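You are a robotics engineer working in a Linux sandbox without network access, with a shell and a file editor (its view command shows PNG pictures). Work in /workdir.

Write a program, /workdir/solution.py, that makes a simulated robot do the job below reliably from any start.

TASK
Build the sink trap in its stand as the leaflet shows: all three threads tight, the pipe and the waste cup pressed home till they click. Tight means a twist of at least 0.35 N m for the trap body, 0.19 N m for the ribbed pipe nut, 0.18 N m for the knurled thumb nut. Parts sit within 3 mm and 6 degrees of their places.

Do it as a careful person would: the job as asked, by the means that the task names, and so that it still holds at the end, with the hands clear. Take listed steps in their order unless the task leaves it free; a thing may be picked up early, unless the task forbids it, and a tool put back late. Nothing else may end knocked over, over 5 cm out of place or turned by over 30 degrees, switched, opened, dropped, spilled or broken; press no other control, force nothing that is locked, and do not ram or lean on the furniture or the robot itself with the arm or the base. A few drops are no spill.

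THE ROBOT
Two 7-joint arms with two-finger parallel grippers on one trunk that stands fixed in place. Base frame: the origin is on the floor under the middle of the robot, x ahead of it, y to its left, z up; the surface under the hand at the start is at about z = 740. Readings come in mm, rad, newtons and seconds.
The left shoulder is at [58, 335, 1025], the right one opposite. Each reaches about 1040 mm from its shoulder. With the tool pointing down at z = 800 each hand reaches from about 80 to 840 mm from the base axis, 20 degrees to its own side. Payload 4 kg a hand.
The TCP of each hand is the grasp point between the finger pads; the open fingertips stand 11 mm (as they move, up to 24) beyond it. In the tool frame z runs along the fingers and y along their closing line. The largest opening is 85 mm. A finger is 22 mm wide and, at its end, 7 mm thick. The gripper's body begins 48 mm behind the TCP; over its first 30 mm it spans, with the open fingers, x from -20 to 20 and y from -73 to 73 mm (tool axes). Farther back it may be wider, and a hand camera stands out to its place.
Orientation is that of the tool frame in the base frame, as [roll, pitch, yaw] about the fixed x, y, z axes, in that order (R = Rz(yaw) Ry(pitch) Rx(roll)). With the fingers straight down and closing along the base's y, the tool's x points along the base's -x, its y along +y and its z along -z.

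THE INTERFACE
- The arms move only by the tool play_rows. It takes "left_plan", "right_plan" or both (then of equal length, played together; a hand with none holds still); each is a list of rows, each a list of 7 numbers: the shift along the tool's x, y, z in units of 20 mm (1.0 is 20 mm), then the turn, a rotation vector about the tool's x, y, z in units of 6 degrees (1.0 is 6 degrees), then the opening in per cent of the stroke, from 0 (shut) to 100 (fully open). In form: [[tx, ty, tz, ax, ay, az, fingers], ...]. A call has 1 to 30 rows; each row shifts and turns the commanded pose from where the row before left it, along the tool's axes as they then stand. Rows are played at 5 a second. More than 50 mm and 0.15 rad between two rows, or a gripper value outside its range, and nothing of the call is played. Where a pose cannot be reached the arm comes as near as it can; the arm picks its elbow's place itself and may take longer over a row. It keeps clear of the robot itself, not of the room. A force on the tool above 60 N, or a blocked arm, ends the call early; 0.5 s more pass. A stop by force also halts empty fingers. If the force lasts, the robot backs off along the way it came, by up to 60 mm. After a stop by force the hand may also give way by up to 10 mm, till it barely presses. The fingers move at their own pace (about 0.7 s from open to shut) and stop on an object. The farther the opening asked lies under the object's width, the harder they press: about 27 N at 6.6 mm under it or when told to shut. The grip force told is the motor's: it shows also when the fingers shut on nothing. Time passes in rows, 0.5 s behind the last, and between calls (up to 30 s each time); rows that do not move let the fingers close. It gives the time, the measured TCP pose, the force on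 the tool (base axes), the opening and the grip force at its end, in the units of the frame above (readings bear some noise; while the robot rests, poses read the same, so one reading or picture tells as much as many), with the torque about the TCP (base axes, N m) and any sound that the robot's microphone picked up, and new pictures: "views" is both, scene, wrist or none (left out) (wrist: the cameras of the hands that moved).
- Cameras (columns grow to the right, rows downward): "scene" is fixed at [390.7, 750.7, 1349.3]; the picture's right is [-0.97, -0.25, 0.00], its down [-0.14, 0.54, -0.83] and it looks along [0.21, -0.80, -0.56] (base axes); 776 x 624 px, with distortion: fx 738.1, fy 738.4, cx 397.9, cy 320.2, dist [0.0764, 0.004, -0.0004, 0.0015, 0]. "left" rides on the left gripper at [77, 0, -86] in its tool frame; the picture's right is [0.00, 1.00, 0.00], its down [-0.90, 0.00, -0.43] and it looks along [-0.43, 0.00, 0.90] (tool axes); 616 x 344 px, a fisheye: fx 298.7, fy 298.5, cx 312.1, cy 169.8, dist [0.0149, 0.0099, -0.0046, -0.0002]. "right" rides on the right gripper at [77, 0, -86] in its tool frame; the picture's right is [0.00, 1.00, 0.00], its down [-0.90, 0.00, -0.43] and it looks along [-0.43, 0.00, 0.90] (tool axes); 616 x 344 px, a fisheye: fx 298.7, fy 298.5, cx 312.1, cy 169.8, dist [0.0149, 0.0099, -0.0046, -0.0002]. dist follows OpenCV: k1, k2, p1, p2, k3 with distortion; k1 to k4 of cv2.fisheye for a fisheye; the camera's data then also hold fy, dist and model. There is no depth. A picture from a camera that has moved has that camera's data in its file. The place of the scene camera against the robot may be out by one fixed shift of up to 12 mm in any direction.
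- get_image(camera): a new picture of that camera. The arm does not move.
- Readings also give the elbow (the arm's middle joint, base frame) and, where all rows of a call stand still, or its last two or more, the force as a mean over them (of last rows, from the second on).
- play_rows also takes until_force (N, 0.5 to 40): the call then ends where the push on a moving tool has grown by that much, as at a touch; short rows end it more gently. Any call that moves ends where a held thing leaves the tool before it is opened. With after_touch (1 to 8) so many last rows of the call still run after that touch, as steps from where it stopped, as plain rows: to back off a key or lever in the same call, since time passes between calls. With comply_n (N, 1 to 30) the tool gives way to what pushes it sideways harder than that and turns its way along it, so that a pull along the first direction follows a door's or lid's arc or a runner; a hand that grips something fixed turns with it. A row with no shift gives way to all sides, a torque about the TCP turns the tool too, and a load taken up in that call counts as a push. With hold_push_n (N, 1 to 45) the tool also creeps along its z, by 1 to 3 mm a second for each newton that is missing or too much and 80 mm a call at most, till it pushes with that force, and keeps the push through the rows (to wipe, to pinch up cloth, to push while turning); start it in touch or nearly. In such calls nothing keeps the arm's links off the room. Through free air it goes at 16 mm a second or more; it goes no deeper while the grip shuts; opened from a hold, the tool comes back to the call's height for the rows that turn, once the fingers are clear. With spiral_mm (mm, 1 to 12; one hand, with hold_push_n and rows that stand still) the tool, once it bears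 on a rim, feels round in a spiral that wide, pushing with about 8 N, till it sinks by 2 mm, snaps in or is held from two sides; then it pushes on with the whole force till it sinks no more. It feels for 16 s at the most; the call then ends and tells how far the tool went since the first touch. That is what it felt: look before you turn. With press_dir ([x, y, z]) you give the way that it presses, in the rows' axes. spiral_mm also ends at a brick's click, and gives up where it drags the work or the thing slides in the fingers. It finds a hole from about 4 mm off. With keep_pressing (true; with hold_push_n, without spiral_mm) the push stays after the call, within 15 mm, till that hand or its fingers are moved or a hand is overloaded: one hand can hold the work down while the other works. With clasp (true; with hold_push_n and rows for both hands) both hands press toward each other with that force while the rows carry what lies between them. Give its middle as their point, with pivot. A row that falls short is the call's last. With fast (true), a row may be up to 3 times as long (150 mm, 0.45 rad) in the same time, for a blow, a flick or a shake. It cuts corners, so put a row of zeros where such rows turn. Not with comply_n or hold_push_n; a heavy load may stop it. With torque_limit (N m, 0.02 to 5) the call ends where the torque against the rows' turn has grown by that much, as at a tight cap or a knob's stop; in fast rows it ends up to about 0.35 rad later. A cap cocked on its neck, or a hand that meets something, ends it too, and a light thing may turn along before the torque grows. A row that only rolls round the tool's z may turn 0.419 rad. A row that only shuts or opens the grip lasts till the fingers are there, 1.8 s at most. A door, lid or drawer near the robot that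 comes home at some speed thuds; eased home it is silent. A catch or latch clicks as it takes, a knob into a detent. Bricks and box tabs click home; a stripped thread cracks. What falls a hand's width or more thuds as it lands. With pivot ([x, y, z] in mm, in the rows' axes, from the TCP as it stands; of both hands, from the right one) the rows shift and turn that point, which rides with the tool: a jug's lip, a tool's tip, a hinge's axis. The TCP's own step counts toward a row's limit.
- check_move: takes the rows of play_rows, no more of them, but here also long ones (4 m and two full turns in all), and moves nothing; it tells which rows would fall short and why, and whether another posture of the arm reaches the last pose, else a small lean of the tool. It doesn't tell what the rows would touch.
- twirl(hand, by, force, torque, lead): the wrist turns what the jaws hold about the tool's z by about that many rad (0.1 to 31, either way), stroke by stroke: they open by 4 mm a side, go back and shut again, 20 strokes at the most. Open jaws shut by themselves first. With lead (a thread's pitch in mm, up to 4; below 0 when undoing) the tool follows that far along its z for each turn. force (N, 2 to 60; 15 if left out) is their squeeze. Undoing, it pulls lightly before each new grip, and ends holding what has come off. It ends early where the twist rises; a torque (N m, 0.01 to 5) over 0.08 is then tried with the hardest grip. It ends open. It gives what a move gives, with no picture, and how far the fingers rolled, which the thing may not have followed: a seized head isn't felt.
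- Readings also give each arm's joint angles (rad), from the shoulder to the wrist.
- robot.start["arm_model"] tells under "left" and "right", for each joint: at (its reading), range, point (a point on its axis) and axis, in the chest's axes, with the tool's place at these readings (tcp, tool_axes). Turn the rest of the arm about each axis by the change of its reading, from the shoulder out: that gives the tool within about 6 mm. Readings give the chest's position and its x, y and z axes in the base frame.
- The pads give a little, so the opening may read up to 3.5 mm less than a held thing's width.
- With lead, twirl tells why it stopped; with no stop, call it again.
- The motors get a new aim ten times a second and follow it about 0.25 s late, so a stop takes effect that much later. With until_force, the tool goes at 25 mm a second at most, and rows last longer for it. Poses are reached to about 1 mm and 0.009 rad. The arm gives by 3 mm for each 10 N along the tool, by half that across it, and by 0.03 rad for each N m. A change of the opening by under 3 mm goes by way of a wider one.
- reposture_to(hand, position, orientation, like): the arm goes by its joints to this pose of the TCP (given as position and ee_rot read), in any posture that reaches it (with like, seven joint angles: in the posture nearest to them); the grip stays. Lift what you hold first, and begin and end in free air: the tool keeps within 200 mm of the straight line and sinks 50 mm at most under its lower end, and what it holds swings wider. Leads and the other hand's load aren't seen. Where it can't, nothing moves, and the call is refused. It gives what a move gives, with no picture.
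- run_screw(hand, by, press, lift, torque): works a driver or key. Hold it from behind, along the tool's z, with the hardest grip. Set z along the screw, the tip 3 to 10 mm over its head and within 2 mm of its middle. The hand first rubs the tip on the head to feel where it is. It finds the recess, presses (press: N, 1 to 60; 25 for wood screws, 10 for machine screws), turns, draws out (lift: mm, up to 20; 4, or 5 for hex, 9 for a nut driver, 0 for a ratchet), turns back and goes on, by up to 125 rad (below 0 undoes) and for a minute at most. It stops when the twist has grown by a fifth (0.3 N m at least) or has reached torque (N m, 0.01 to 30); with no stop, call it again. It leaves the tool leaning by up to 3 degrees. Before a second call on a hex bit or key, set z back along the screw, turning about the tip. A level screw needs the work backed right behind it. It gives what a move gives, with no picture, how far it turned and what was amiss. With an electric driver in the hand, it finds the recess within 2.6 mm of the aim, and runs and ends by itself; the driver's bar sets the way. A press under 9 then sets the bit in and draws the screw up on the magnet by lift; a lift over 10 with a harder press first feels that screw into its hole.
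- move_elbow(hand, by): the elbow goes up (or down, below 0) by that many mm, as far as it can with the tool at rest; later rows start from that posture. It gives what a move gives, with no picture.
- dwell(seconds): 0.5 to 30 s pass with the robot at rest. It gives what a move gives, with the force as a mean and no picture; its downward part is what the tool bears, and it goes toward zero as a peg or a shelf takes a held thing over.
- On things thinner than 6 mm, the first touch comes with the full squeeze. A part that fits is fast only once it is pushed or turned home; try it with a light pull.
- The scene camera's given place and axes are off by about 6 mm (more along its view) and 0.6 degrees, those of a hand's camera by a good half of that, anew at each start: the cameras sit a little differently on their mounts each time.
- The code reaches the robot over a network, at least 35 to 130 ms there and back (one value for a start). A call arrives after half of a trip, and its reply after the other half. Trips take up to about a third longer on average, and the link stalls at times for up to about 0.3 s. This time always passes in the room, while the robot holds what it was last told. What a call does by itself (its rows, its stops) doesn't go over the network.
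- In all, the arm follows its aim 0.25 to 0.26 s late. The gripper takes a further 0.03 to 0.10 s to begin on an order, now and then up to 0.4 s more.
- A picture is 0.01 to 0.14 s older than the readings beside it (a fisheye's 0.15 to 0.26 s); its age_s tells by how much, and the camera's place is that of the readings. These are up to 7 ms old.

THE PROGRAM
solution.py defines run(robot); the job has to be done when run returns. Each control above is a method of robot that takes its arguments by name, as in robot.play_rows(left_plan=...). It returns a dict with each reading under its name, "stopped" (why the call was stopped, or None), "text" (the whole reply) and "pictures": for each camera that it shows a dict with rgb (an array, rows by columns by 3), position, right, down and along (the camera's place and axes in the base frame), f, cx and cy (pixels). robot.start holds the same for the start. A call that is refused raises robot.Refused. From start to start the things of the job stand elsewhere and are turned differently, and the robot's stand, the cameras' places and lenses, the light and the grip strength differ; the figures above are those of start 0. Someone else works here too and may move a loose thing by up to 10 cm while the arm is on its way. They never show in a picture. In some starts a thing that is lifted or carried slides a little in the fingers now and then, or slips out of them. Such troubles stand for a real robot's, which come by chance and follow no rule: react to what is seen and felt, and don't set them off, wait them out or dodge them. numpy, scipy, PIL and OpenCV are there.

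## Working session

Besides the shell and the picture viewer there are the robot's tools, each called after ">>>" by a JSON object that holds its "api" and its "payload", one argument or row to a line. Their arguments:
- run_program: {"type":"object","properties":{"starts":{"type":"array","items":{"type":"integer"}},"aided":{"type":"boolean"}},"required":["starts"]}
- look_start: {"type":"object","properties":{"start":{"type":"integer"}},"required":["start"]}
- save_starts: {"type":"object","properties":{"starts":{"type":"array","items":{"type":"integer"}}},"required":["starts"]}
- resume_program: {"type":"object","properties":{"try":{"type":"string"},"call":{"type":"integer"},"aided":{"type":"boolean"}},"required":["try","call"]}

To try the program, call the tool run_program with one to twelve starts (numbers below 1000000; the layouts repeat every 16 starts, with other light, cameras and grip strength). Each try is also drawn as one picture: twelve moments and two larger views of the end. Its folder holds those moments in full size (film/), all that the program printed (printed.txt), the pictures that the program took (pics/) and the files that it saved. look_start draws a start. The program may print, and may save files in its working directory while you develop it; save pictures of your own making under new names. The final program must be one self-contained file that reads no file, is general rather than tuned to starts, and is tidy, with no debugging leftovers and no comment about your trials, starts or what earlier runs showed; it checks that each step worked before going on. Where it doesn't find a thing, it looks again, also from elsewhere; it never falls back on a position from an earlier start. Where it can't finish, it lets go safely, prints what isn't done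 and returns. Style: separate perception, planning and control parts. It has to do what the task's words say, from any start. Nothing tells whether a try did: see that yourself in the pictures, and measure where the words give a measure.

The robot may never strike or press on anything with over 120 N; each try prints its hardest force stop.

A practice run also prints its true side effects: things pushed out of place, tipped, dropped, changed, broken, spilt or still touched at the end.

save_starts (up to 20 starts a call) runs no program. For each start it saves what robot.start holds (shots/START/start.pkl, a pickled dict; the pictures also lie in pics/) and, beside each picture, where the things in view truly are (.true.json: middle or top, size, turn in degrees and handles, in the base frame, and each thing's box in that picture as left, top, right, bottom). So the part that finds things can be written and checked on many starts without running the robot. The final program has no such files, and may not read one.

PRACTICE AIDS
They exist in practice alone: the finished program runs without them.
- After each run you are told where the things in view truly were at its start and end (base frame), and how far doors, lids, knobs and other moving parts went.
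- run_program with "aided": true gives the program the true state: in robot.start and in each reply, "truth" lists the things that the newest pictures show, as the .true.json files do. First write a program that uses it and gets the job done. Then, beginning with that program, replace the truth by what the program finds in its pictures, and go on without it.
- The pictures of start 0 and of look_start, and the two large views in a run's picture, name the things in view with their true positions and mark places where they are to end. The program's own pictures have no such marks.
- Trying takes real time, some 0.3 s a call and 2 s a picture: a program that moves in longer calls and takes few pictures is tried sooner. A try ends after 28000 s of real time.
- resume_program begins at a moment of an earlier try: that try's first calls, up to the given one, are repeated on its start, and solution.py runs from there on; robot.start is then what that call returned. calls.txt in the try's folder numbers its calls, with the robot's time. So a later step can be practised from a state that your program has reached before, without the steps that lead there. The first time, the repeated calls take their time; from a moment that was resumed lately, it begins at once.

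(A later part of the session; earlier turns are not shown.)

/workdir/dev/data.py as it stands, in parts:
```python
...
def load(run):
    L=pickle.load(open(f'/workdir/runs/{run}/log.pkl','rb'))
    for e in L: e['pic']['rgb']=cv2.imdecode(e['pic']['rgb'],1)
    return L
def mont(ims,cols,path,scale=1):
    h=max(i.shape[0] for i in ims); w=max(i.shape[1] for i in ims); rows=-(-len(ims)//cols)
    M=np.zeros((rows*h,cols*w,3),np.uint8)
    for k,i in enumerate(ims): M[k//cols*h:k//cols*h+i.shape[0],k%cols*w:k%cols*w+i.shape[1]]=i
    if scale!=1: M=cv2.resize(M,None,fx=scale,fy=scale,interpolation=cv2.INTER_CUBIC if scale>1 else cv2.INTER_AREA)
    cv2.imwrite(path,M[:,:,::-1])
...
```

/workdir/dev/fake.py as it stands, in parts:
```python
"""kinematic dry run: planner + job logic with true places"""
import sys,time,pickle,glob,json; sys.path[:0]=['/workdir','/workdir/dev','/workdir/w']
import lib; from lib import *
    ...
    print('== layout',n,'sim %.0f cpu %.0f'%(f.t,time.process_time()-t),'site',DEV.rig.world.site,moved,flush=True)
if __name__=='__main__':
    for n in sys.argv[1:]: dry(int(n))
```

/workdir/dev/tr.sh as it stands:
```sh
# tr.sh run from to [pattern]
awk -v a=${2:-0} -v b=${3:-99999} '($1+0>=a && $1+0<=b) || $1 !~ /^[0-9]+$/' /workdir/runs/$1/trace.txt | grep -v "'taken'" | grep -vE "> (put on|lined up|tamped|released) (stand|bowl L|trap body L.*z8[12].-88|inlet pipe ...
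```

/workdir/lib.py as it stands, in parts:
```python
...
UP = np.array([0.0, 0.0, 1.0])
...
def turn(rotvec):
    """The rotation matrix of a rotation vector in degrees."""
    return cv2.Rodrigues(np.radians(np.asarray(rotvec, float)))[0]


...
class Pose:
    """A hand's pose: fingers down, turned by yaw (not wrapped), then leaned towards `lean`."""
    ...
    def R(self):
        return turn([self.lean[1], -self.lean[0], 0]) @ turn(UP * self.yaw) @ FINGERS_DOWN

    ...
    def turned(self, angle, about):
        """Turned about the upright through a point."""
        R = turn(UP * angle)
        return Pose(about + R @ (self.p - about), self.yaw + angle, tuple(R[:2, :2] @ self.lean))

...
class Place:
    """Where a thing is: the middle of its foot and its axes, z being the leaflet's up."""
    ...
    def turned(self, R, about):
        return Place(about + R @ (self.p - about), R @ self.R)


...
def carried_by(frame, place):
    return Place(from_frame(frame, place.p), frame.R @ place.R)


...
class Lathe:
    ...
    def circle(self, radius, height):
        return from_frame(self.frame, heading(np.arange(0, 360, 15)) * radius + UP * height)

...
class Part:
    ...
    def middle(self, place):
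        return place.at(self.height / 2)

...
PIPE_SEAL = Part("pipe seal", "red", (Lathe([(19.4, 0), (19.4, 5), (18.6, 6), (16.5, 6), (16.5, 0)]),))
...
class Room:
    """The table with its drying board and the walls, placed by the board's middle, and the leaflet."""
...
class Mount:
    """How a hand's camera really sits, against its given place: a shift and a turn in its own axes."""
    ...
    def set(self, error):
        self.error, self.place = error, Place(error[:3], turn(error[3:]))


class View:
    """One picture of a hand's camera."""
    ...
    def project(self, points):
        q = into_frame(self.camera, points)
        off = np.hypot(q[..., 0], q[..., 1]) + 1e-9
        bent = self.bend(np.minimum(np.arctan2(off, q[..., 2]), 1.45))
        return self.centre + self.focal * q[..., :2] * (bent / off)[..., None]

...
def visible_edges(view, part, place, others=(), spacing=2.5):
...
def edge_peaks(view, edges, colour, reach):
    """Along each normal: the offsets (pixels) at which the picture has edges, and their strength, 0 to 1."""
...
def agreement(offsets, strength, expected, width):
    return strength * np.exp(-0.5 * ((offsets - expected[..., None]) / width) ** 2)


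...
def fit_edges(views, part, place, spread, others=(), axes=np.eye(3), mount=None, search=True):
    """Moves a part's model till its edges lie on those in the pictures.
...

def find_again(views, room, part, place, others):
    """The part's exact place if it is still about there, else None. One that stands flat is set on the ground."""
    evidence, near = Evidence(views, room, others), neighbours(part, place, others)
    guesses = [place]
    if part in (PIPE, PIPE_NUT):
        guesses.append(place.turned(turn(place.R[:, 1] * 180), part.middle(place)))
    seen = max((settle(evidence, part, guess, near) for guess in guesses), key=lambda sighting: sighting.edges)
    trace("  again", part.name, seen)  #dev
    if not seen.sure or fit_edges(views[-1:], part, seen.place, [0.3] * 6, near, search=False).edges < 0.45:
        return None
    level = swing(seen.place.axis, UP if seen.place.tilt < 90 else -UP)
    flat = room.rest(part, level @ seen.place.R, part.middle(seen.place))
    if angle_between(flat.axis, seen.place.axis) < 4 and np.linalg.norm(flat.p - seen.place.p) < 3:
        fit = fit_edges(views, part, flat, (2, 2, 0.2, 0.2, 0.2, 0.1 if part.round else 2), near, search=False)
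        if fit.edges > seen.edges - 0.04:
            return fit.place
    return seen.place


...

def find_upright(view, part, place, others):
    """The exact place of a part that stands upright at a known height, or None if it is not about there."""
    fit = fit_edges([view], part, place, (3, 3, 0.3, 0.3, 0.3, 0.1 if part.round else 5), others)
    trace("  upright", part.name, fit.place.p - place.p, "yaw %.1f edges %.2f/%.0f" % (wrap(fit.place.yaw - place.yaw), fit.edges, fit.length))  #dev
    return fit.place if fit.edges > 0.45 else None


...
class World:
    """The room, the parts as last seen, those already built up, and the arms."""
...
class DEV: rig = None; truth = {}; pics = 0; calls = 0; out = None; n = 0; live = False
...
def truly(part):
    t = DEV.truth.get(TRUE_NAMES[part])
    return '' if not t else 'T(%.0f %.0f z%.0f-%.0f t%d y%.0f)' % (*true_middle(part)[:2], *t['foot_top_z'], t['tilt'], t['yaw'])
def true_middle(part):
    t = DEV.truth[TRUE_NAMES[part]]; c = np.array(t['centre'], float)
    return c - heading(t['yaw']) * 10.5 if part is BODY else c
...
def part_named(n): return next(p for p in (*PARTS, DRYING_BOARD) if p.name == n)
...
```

```bash
cd /workdir; W=170 sh dev/tr.sh 033_start11 80 1500 'again|found|PRINT|!|tamp|released|inserted|in hand|upright inl|gripped|True|mount' | head -80; echo; W=170 sh dev/tr.sh 033_start3 80 1500 'again|found|PRINT|!|in hand|upright|gripped|mount' | head -20
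```

```text
 82 #33 mount [2.6 1.8 -3.7 -0.4 -0. 0.3] [1.9 1.6 -2.4 -0.5 0.1 0.3] [656. 169.8 754.] [0.7 0.7 0.6 0.7 0.7 0.7]
 82 #33 mount [0.9 -2.1 3.5 0.1 0.2 -0.2] [-0.4 -3. 5.8 0. 0.4 -0.3] [601.2 -259.9 754.1] [0.7 0.7 0.6 0.6 0.6 0.7]
 95 #38 again stand L([527.6 16.6 746.5] t0.7 y70) a9240 s0.24 e0.50
 102 #42 found stand L([527. 17. 745.9] t0.3 y70) a15583 s0.41 e0.51
 127 #57 found stand L([526.7 16.9 746.5] t0.0 y70) a46173 s0.39 e0.60
 134 #61 again stand L([527.5 16.9 746.3] t0.7 y70) a8010 s0.21 e0.50
 141 #65 found stand L([527. 16.9 745.9] t0.3 y70) a14922 s0.39 e0.52
 146 #69 again stand L([527.1 16.8 745.4] t1.3 y70) a-1202 s-0.03 e0.49
 152 #73 found stand L([527.4 16.7 746.4] t0.4 y70) a9324 s0.24 e0.52
 174 #86 found stand L([526.6 16.9 746.5] t0.1 y70) a45769 s0.38 e0.61
 181 #90 again stand L([527.5 16.9 746.1] t0.5 y70) a8399 s0.21 e0.51
 188 #94 found stand L([527.2 17.1 746.1] t0.5 y70) a14946 s0.39 e0.52
 193 #98 again stand L([527.3 16.7 746.1] t0.8 y70) a175 s0.00 e0.49
 200 #102 found stand L([527.1 16.9 746.3] t0.6 y70) a11301 s0.29 e0.51
 221 #115 found stand L([526.7 16.9 746.5] t0.0 y70) a46644 s0.39 e0.61
 221 #115 PRINT While trying to set up the stand: the stand does not stay where it is seen.
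 234 #124 again bowl L([571. 226.7 746.2] t0.3 y-0) a2388 s0.27 e0.67
 245 #132 gripped bowl 58.7 40.1 [-0.5 -0.4 -0.6] [0.1 -0.3 -0.3]
 248 #135 in hand bowl [0.4 -0. -0.3] [-0.1 -0.2 -0.] edges 0.52
 257 #140 inserted bowl gap 0.3 [1.2 -0.2 -0.1] []
 264 #148 again bowl seal L([655.9 169.9 753.9] t0.4 y0) a1052 s0.84 e0.80
 274 #153 gripped bowl seal 26.1 40.2 [0.1 0.4 0.3] [-0.1 0.1 -0.1]
 277 #156 in hand bowl seal score 0.19 slide 11.8 end 40.2
 289 #167 > released bowl seal None err T(526 19 z815-836 t14 y-105)
 294 #171 tamp bowl seal 0.0 [-1.2 0.7 5.4] 50.3
 295 #172 > tamped bowl seal L([527.2 17.3 817.] t0.0 y0) err [0.2 0.3 0.] T(527 17 z817-821 t0 y-107)
 302 #175 tamp bowl seal 0.0 [0.7 0.2 4.6] 50.3
 303 #176 > tamped bowl seal L([527.2 17.3 817.] t0.0 y0) err [1.2 0.3 0.] T(526 17 z817-821 t0 y-107)
 310 #182 again trap body L([627.9 389. 745.8] t0.5 y-116) a5260 s0.54 e0.76
 318 #187 gripped trap body 39.0 40.9 [-0.2 0.4 -0.] [0.1 -0.2 -0.9]
 322 #190 in hand trap body [0.5 -0. 0.] [-0.2 0.6 -0.4] edges 0.59
 329 #196 inserted trap body gap 0.3 [0.5 -0.1 0.1] []
 342 #202 ! ['left hand out of reach, approached as far as the arm can: row 1']
 344 #204 ! ['left hand out of reach, approached as far as the arm can: row 1']
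 445 #247 stroke 46/90 True dz 0.0 [-0.8 -0.5 0.1] [0. 0. -0.1] 56.8 [] T(528 18 z821-890 t1 y-105)
 454 #253 ! ['left hand out of reach, approached as far as the arm can: row 1']
 495 #271 again inlet pipe L([706.3 91.7 746.9] t0.4 y-0) a1535 s0.33 e0.72
 502 #275 gripped inlet pipe 32.1 40.7 [0.1 -0.2 -0.4] [0.2 -0.7 -0.4]
 506 #278 in hand inlet pipe [0.9 -0. -0.2] [-0.3 0.2 -0.] edges 0.50
 512 #280 ! ['heard: snap']
 514 #281 inserted inlet pipe gap 0.3 [-0.5 0.3 0.8] ['heard: snap']
 517 #285 upright inlet pipe [-0.8 0.3 0.] yaw 0.0 edges 0.73/144
 526 #290 again pipe seal L([695.9 -140. 753.4] t1.3 y-0) a886 s0.94 e0.65
 538 #297 gripped pipe seal 17.9 36.3 [-0.5 0.7 0.3] [-0.2 -0.2 0.6]
 544 #300 in hand pipe seal score 0.32 slide -0.8 end 20.4
 544 #300 upright inlet pipe [0.4 1.1 0.1] yaw -0.0 edges 0.62/135
 552 #308 > released pipe seal None err T(526 18 z889-895 t0 y-65)
 562 #313 tamp pipe seal -0.2 [-0.7 0.3 5.3] 32.8
 563 #314 > tamped pipe seal L([528. 18.3 889.] t0.0 y0) err [2. 0.3 0.] T(526 18 z889-895 t0 y-65)
 565 #316 upright inlet pipe [0.1 -0.2 0.] yaw -0.0 edges 0.58/144
 570 #320 again pipe nut L([762.2 -270.8 747.5] t15.5 y-0) a2327 s0.93 e0.73
 581 #328 gripped pipe nut 48.6 40.3 [0.3 -0. 0.1] [0.3 0.4 0.3]
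 586 #331 in hand pipe nut [-0.3 0.6 -0.1] [-0.1 -1.7 -0.] edges 0.44
 586 #331 upright inlet pipe [-0.6 -0.2 -0.] yaw -0.0 edges 0.63/114
 598 #337 inserted pipe nut gap 6.8 [0.1 0.6 0.] []
 601 #340 in hand pipe nut [0.3 0.4 -0.3] [-0.1 0.1 -0.] edges 0.43
 601 #340 upright inlet pipe [0.2 -0.2 0.1] yaw -0.0 edges 0.62/128
 613 #346 inserted pipe nut gap 6.8 [0.4 -0.1 -2.3] []
 616 #349 in hand pipe nut [-1.2 0.1 1.4] [-0.1 -0.5 -0.] edges 0.22
 616 #349 upright inlet pipe [-3.5 -6.4 0.] yaw -0.0 edges 0.21/102
 619 #351 in hand pipe nut [-5.2 0.2 1.2] [0.1 -16.8 -0.] edges 0.24
 619 #351 upright inlet pipe [1.5 -7.1 -0.] yaw -0.0 edges 0.22/98
 625 #353 in hand pipe nut [-4.1 -0.2 1.8] [-0. -16.1 0.] edges 0.22
 625 #353 upright inlet pipe [-0.6 6.3 0.] yaw 0.0 edges 0.18/111
 625 #353 PRINT While trying to put on the pipe nut: the inlet pipe is not where it was built.
 633 #358 in hand pipe nut [-1.1 0.1 1.2] [-0.1 -0.3 -0.] edges 0.23
 633 #358 upright inlet pipe [-6.5 -0.2 -0.] yaw 0.0 edges 0.19/99
 637 #360 in hand pipe nut [-5.1 0.2 1.2] [0.1 -16.8 -0.] edges 0.23
 637 #360 upright inlet pipe [2.7 -7.6 -0.] yaw -0.0 edges 0.20/98
 643 #362 in hand pipe nut [-4.5 -0.2 4.4] [-0.1 -12.2 0.] edges 0.22
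 643 #362 upright inlet pipe [-7.2 0.3 -0.] yaw -0.0 edges 0.18/99
 643 #362 PRINT While trying to put on the pipe nut: the inlet pipe is not where it was built.
 651 #367 in hand pipe nut [4.5 -0.2 8.6] [0. 13.4 0.] edges 0.23
 651 #367 upright inlet pipe [-4.3 -4.8 -0.] yaw -0.0 edges 0.19/96
 654 #369 in hand pipe nut [3.7 0.4 12.5] [0.1 11.5 0.] edges 0.25
 654 #369 upright inlet pipe [-4.9 -6.1 0.] yaw 0.0 edges 0.19/107
 661 #371 in hand pipe nut [1.2 0.3 -5.8] [0.1 -2.3 0.] edges 0.22
 661 #371 upright inlet pipe [7.1 -3.2 0.] yaw 0.0 edges 0.22/124
 661 #371 PRINT While trying to put on the pipe nut: the inlet pipe is not where it was built.
 669 #376 in hand pipe nut [5. -0.1 -10.5] [0. 12.3 0.] edges 0.26

 84 #33 mount [3.5 2.4 2.1 0. 0.2 0.] [3.6 2.7 3.8 0. 0.1 -0.1] [705.2 69.3 754.1] [0.7 0.7 0.7 0.7 0.7 0.7]
 84 #33 mount [-1.9 -1. 5.3 -0.1 -0.4 0.4] [-2.5 -1.1 7.2 -0.1 -0.3 0.4] [650.6 -360.8 754.1] [0.8 0.8 0.7 0.7 0.7 0.8]
 97 #38 again stand L([729.3 -98.9 745.6] t0.9 y64) a-1117 s-0.03 e0.59
 104 #42 found stand L([730. -98.8 746.3] t0.6 y64) a10003 s0.25 e0.64
 109 #46 again stand L([730. -99.4 746.9] t0.8 y64) a3820 s0.10 e0.62
 116 #50 found stand L([729.9 -98.8 745.7] t0.9 y64) a6520 s0.16 e0.64
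 120 #54 again stand L([730. -99. 746.8] t0.8 y64) a20115 s0.51 e0.58
 127 #57 gripped stand 15.6 29.8 [-0. 0.1 -0.3] [-1.7 0.6 0.1]
 132 #60 in hand stand [0.3 0.2 0.1] [-0.1 -1.1 1.5] edges 0.57
 146 #69 again bowl L([512.4 7. 746.4] t0.2 y-0) a1963 s0.24 e0.67
 153 #72 gripped bowl 59.0 29.7 [-0.2 -0.1 0.4] [0.3 -0.3 0.6]
 156 #75 in hand bowl [-1.2 0.3 0.3] [0.5 0.4 0.] edges 0.49
 156 #75 upright stand [-1.1 0.6 -0.2] yaw 0.7 edges 0.44/298
 160 #77 in hand bowl [-0.9 0.4 0.] [-0.3 0.1 -0.] edges 0.51
 160 #77 upright stand [-1.2 0.3 -0.2] yaw 0.0 edges 0.44/294
 165 #79 in hand bowl [1. -1.2 0.2] [0.2 0.1 0.] edges 0.50
 165 #79 upright stand [-0.4 -0.5 -0.1] yaw -0.2 edges 0.42/292
 165 #79 PRINT While trying to put on the bowl: the stand is not where it was built.
 172 #84 in hand bowl [-0.3 0.8 -0.2] [0.2 -0.3 0.] edges 0.49
 172 #84 upright stand [-1. 0.5 -0.2] yaw 0.7 edges 0.45/305
```

```bash
cd /workdir; cat > dev/rec.py <<'EOF'
import sys,pickle; sys.path[:0]=['/workdir','/workdir/dev']
import lib; from lib import *
from data import overlay,mont
np.set_printoptions(precision=1,suppress=True,linewidth=220)
class Log:
    def __init__(s,run):
        s.run=run; s.items=[]; s.pics={}
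        with open(f'/workdir/runs/{run}/log.pkl','rb') as f:
            while True:
                try: e=pickle.load(f)
                except EOFError: break
                if e['kind']=='picture': s.pics[e['number']]=e
                else: s.items.append(e)
    def of(s,*kinds): return [e for e in s.items if e['kind'] in kinds]
    def args(s,e): s.mounts={}; return s.full(e['args'])
    def out(s,e): return s.full(e['out'])
    def full(s,x):
        if isinstance(x,tuple):
            k=x[0]
            if k=='part': return part_named(x[1])
            if k=='place': return Place(x[1],x[2])
            if k=='pose': return Pose(*x[1:])
            if k=='room': return Room(x[1],s.full(x[2]))
            if k=='view':
                p=s.pics[x[1]]; m=s.mounts.setdefault(x[5],Mount()); m.set(x[2]); v=View(dict(p['data'],rgb=cv2.imdecode(p['png'],1)),m,s.full(x[3]),x[4]); v.number=x[1]; v.camera_name=x[5]; return v
            if k=='world':
                w=World(); w.room=s.full(x[2]); w.places=dict(map(tuple,s.full(x[3]))); w.built=s.full(x[4]); w.site=s.full(x[5])
                for a,d in zip(w.arms,x[1]): a.pose,a.opening,a.asked,a.part,a.hold=s.full(d[2]),d[3],d[4],s.full(d[5]),s.full(d[6])
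                return w
        if isinstance(x,list): return [s.full(y) for y in x]
        return x
def label(im,t):
    im=np.ascontiguousarray(im); cv2.putText(im,t,(3,14),0,.45,(0,0,0),3); cv2.putText(im,t,(3,14),0,.45,(255,255,0),1); return im
def tru(e,part): DEV.truth=e['truth']; return truly(part)
def terr(e,part,place): DEV.truth=e['truth']; return part.middle(place)-true_middle(part)
def crop(v,pt,half=80,zoom=2.4):
    o=np.rint(v.project(pt)).astype(int)-half
    return cv2.warpAffine(v.rgb,np.array([[zoom,0,-o[0]*zoom],[0,zoom,-o[1]*zoom]],float),(int(2*half*zoom),)*2,flags=cv2.INTER_CUBIC)
EOF
cat > w/r1.py <<'EOF'
import sys; sys.path[:0]=['dev']
from rec import *
ims=[]
for run in ('033_start7','033_start0','033_start11'):
    L=Log(run); row=[]
    for e in L.of('find_in_hand'):
        v,part,hold=L.args(e)
        if part.is_seal: row.append(label(v.rgb[30:344,130:490].copy(),run[4:]+' '+part.name))
    ims+=row+[np.zeros((10,10,3),np.uint8)]*(3-len(row))
mont(ims,3,'w/a.png',1.3)
ims=[]
for run in ('033_start7','033_start0','033_start11'):
    L=Log(run); row=[]
    for e in L.of('find_seated'):
        v,part,pl,oth=L.args(e)
        if part.is_seal: row.append(label(crop(v,pl.p+UP*(25 if part is PIPE_SEAL else 0),75,2.6),run[4:]+' '+tru(e,part)))
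    ims+=row+[np.zeros((10,10,3),np.uint8)]*(3-len(row))
mont(ims,3,'w/b.png')
EOF
python3 w/r1.py;  W=170 sh dev/tr.sh 033_start0 930 1500 'again|found|PRINT|!|tamp|released|inserted|in hand|stroke|gripped|True|mount|pressed|outlet|seated'
```

```text
 970 #550 stroke 275/275 False dz -2.0 [-2.8 0. 2.7] [0.1 0.3 0.] 48.9 [] T(561 -1 z886-905 t0 y35)
 985 #554 stroke 270/270 False dz -2.0 [-1.4 1.4 2.8] [-0. 0.3 0.] 48.7 [] T(562 -2 z884-903 t0 y125)
1004 #561 stroke 266/266 False dz -1.8 [-1.5 -0.1 3.3] [-0.1 0.3 0.1] 49.0 [] T(562 -2 z882-902 t0 y-141)
1018 #565 stroke 211/211 False dz -0.9 [-3.4 -1.5 2.] [-0.3 0.2 0.] 48.8 [] T(563 -1 z881-901 t1 y8)
1036 #573 stroke 90/90 False dz -0.6 [-3.5 -3.1 1.9] [-0. 0.2 0.1] 48.9 [] T(563 0 z880-900 t1 y-82)
1040 #574 stroke 44/90 True dz 0.0 [-0.1 0. 0.3] [-0.1 -0. -0.2] 48.9 [] T(563 0 z880-900 t1 y-125)
1062 #586 again waste cup L([817.7 -305.8 744.6] t14.7 y-1) a3976 s0.65 e0.71
1074 #595 gripped waste cup 56.7 26.9 [-0.1 0.2 0.9] [-0.3 0.5 -0.1]
1078 #599 in hand waste cup [0.2 -0.1 -0.1] [-0.3 0.3 -0.] edges 0.62
1088 #608 again waste cup L([669.7 -180.1 746.3] t0.6 y-1) a3990 s0.63 e0.75
1095 #611 gripped waste cup 56.5 26.6 [-0.1 0.5 0.9] [-0.2 0.1 1.1]
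1099 #614 in hand waste cup [-0.2 0.4 0.1] [0.1 0.1 -0.] edges 0.67
1105 #617 ! ['heard: snap']
1108 #618 inserted waste cup gap 0.3 [0.6 -0.2 0.5] ['heard: snap']
1111 #622 seated waste cup [0.5 -0.3 -0.2] tilt 1.0 edges 0.67/255
1118 #626 again sink gasket L([650.8 -309.4 753.1] t0.7 y-0) a1927 s0.98 e0.72
1132 #634 gripped sink gasket 27.4 26.0 [-0.3 -0.1 -0.1] [0. 0. 0.9]
1136 #637 in hand sink gasket score -0.07 slide 11.8 end 38.7
1148 #646 > released sink gasket None err T(560 0 z967-974 t2 y-60)
1157 #654 > tamped sink gasket L([562.2 -0.7 967.] t0.0 y0) err [1.2 1.3 -0.8] T(561 -2 z967-972 t0 y-59)
1167 #660 > tamped sink gasket L([562.2 -0.7 967.] t0.0 y0) err [0.2 0.3 -0.8] T(562 -1 z967-972 t0 y-59)
1169 #662 seated sink gasket [0.5 0.3 0.8] tilt 1.1 edges 0.87/137
1175 #666 again waste flange L([451.3 -362.7 740.] t1.4 y0) a5115 s0.89 e0.83
1188 #675 gripped waste flange 58.1 26.9 [-0.6 -0.6 0.8] [0. -0.6 -0.3]
1192 #678 in hand waste flange [-0.9 0.2 0.5] [0.3 0.1 -0.] edges 0.69
1202 #684 inserted waste flange gap -0.4 [-0.4 -0.5 0.9] []
1205 #688 seated waste flange [0. 0.1 -0.4] tilt 1.6 edges 0.68/128
1214 #693 again thumb nut L([784.2 1.1 746.6] t0.5 y0) a1537 s0.87 e0.70
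1225 #700 gripped thumb nut 27.9 26.4 [-0.9 -0.5 -0.1] [-1.9 -1.2 2.]
1230 #703 in hand thumb nut [-0.7 -0.2 1.3] [-0.1 -0.6 -0.] edges 0.57
1238 #709 inserted thumb nut gap -1.4 [-0.4 0. 0.1] []
1242 #713 seated thumb nut [-0.2 0.2 -0.6] tilt 0.3 edges 0.75/38
1279 #728 stroke 275/275 False dz -0.9 [-1.4 -1. 2.1] [-0. 0.1 0.] 27.9 [] T(563 -1 z968-999 t1 y-165)
1296 #733 stroke 275/275 False dz -0.9 [-3.4 -0.6 2.8] [-0. 0. 0.] 27.3 [] T(563 -2 z967-999 t1 y-80)
1314 #740 stroke 275/275 False dz -0.9 [-2. 0.6 2.5] [-0. 0.1 0.] 28.0 [] T(563 -2 z967-998 t0 y6)
1332 #746 stroke 275/275 False dz -0.9 [-3.1 0. 2.9] [0.1 0.2 0.] 28.1 [] T(563 -2 z966-997 t0 y91)
1349 #752 stroke 275/275 False dz -0.8 [-2.4 0.3 2.8] [0.1 0.2 -0.1] 27.3 [] T(563 -1 z965-996 t0 y176)
1367 #758 stroke 275/275 False dz -0.7 [-1.8 0.6 2.8] [0. 0.1 -0.] 27.4 [] T(563 -2 z964-995 t0 y-99)
1383 #763 stroke 274/275 False dz -0.7 [-2.4 0.8 1.9] [0. 0.2 0.] 27.9 [] T(563 -2 z964-995 t0 y-13)
1397 #768 stroke 172/172 False dz -0.2 [-2. -2. 1.3] [-0.1 0. 0.] 27.9 [] T(563 -1 z963-994 t1 y175)
1406 #769 stroke 89/90 True dz -0.5 [-0.7 -1.5 1.1] [-0. -0. -0.2] 27.3 [] T(563 -1 z963-994 t0 y97)
1418 #775 == turn the outlet along the stand
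1420 #777 outlet off by 1.1 T(562 -2 z821-889 t0 y-89) T(561 -1 z747-791 t0 y-90)
1432 #781 pressed -0.6 [0. -0.5 0.4] []
1435 #783 PRINT The trap is built.
```

View /workdir/w/a.png

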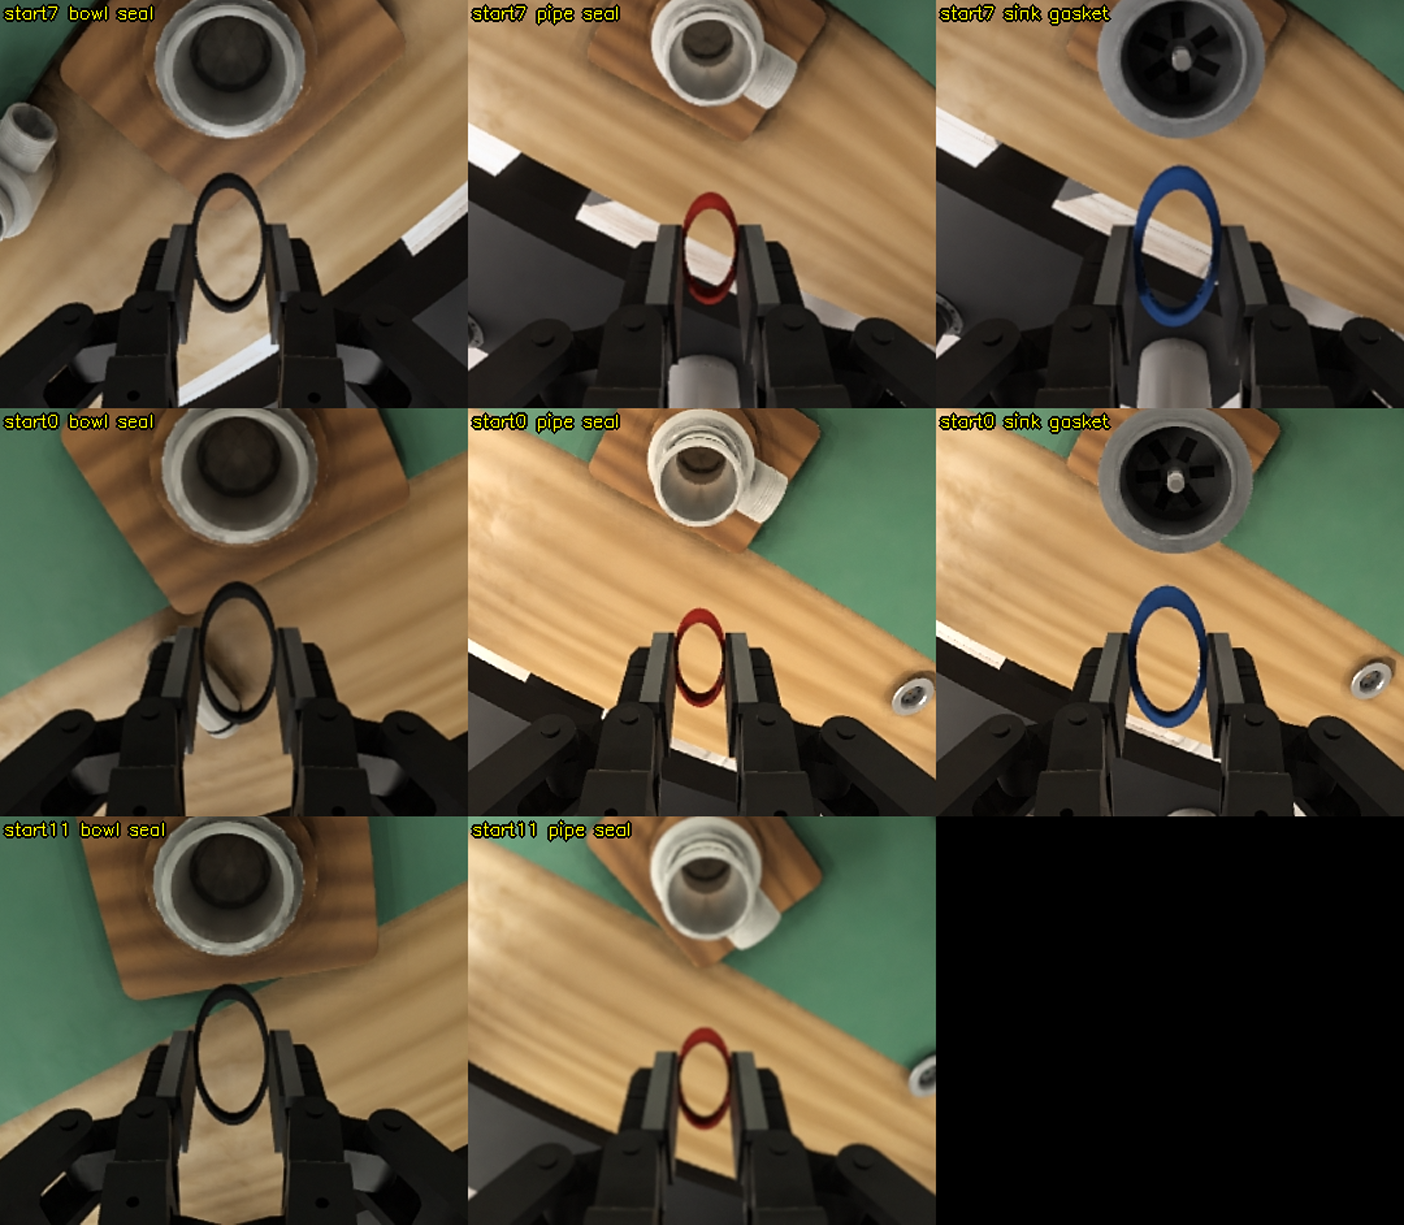

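View /workdir/w/b.png

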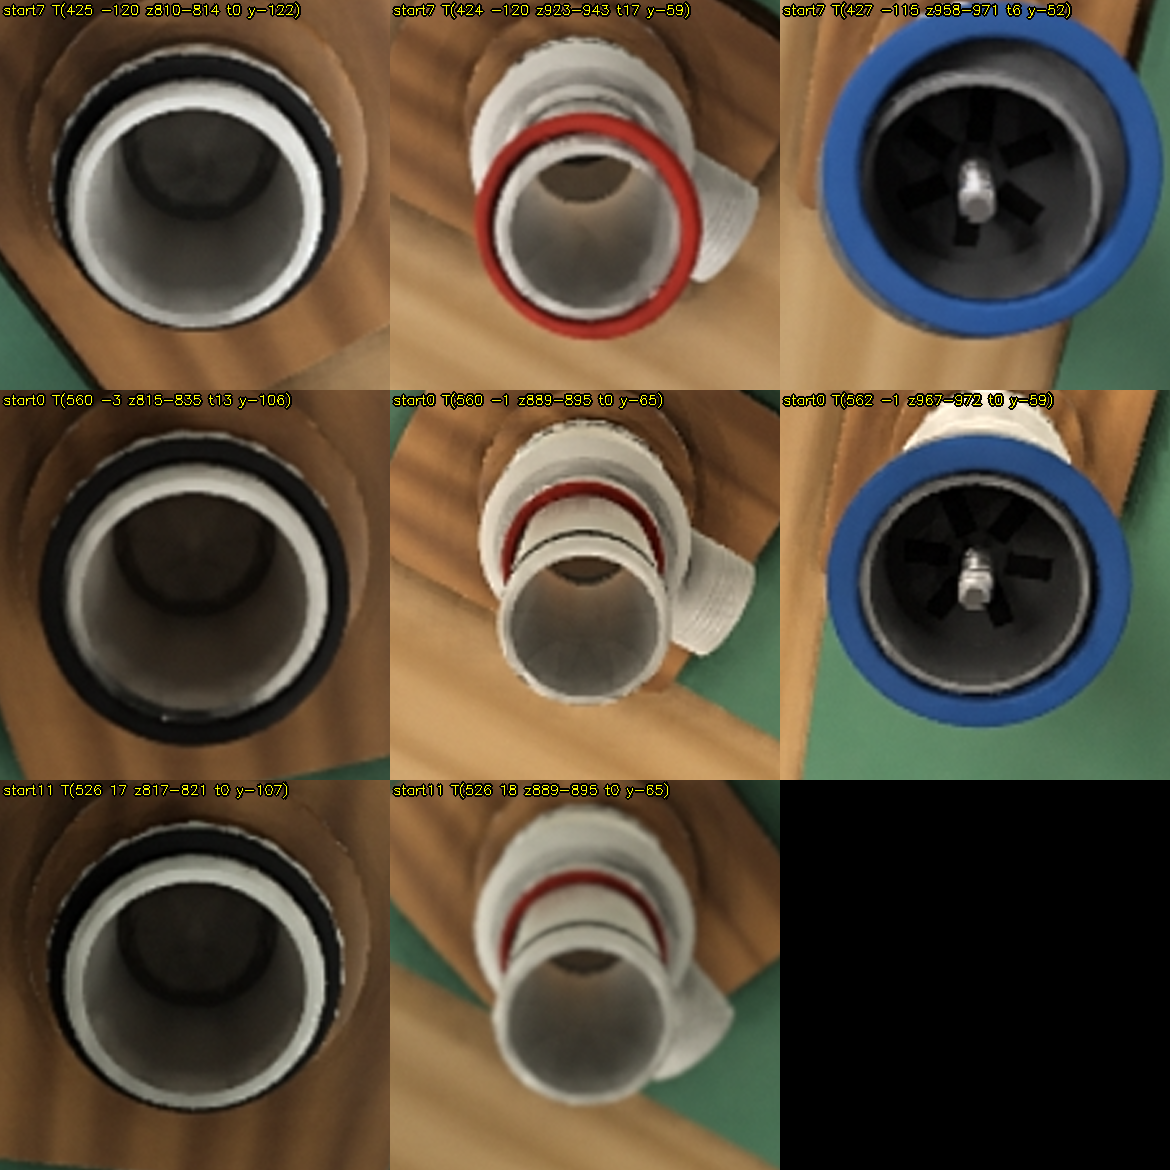

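```bash
cd /workdir; cat > w/r2.py <<'EOF'
import sys; sys.path[:0]=['dev']
from rec import *
ims=[]
def show(v,part,pl,oth=(),half=110,t=''):
    f=fit_edges([v],part,pl,[1.5,1.5,1.5,2,2,1],oth,search=False); pl=f.place
    E=visible_edges(v,part,pl,oth); o,s=edge_peaks(v,E,part.colour,3); a=agreement(o,s,np.zeros(len(o)),.8).max(1)/E.weights
    z=190/half; c=np.rint(v.project(part.middle(pl))).astype(int)-half
    im=cv2.warpAffine(v.rgb,np.array([[z,0,-c[0]*z],[0,z,-c[1]*z]],float),(380,380),flags=cv2.INTER_CUBIC)
    for q,k in zip((E.pixels-c)*z,a): cv2.circle(im,tuple(np.rint(q*16).astype(int)),18,(0,255,0) if k>.5 else (255,160,0) if k>.2 else (255,0,0),-1,cv2.LINE_AA,4)
    ims.append(label(im,'%s %s %.2f'%(t,part.name,f.edges)))
if __name__=='__main__':
  L=Log('033_start11')
  e=L.of('find_again')[0]; V,room,part,pl,oth=L.args(e)
  for v in V: show(v,part,pl,half=170)
  for e in L.of('find_in_hand')[:7]:
    v,part,hold=L.args(e)
    if not part.is_seal: show(v,part,carried_by(v.tool,hold),half=90)
  L=Log('033_start3'); e=L.of('find_upright')[0]; v,part,pl,oth=L.args(e); show(v,part,pl,oth,half=170)
  L=Log('033_start0')
  e=[e for e in L.of('find_again') if e['args'][2][1]=='inlet pipe'][0]; V,room,part,pl,oth=L.args(e)
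  pl=pl.turned(turn(pl.R[:,1]*180),part.middle(pl))
  for v in V: show(v,part,pl,half=70)
  for e in [e for e in L.of('find_in_hand') if e['args'][1][1]=='inlet pipe']:
    v,part,hold=L.args(e); show(v,part,carried_by(v.tool,hold),half=90)
  mont(ims,4,'w/a.png')
EOF
python3 w/r2.py
```

```text
(no output)
```

View /workdir/w/a.png

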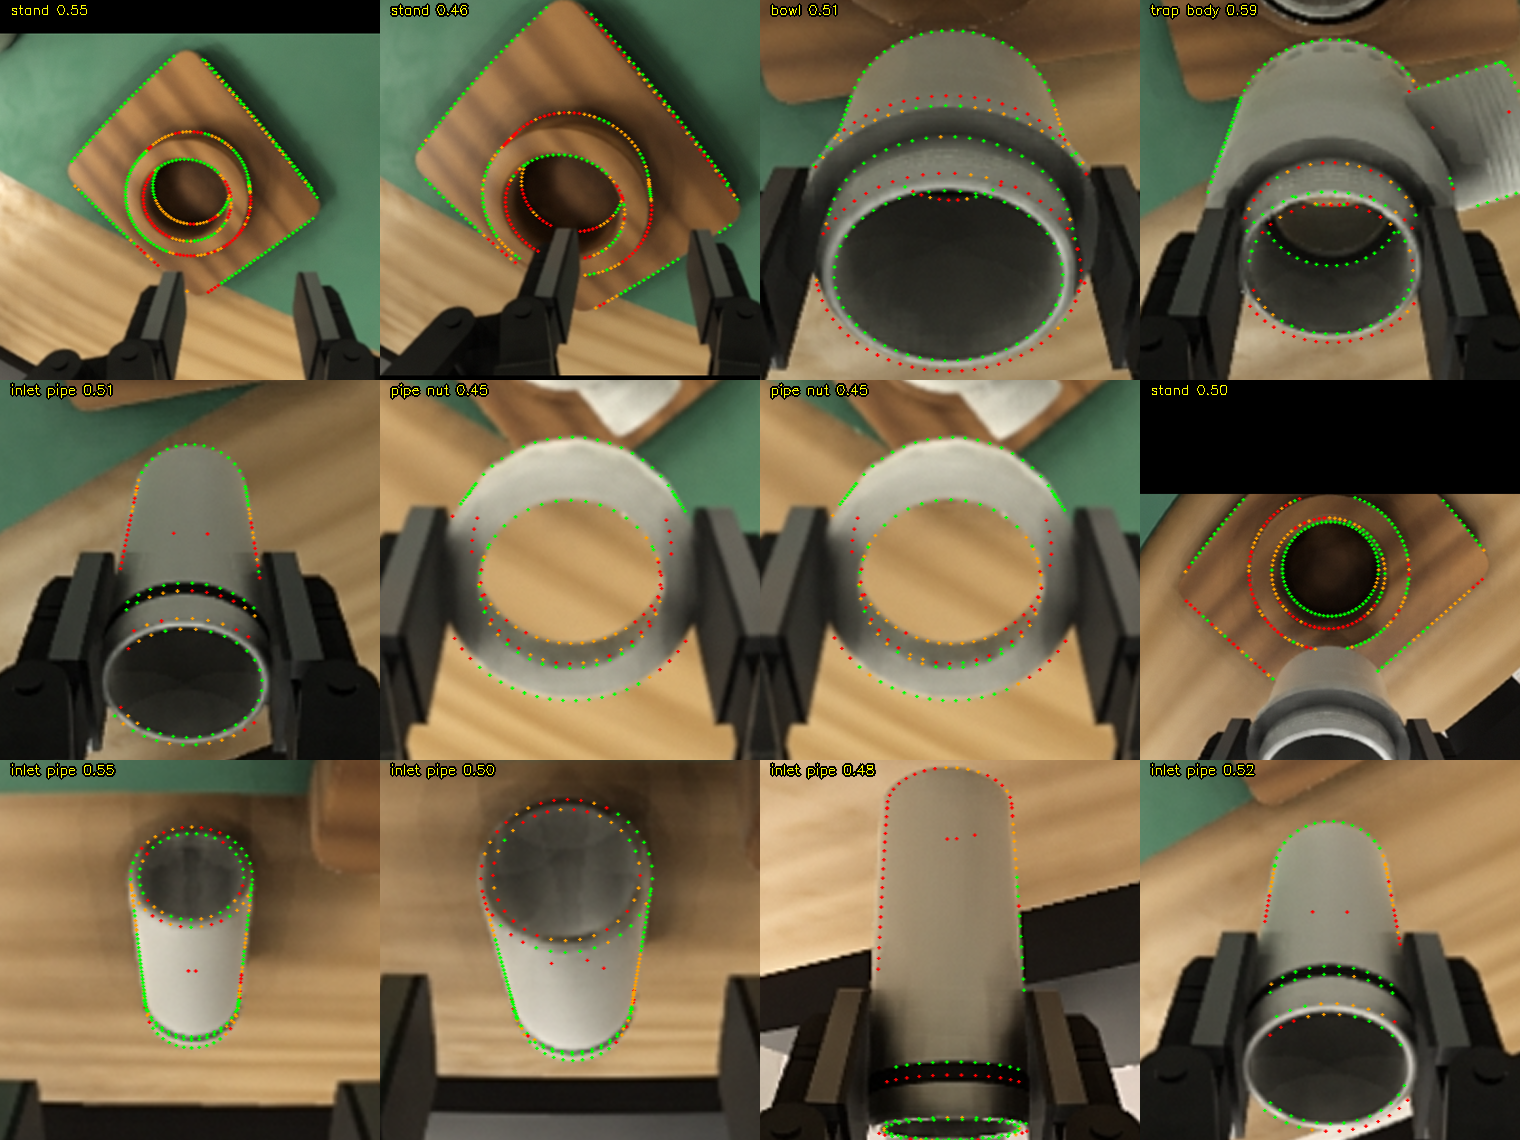

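```bash
cd /workdir; ls; wc -l src/*
```

```text
dev
final.py
lib.py
pics
runs
shots
solution.py
src
start0
w
   23 src/a_head.py
  217 src/c_geom.py
  131 src/d_parts.py
  231 src/e_view.py
  271 src/f_find.py
  442 src/g_plan.py
  162 src/h_control.py
  479 src/i_job.py
 1956 total
```

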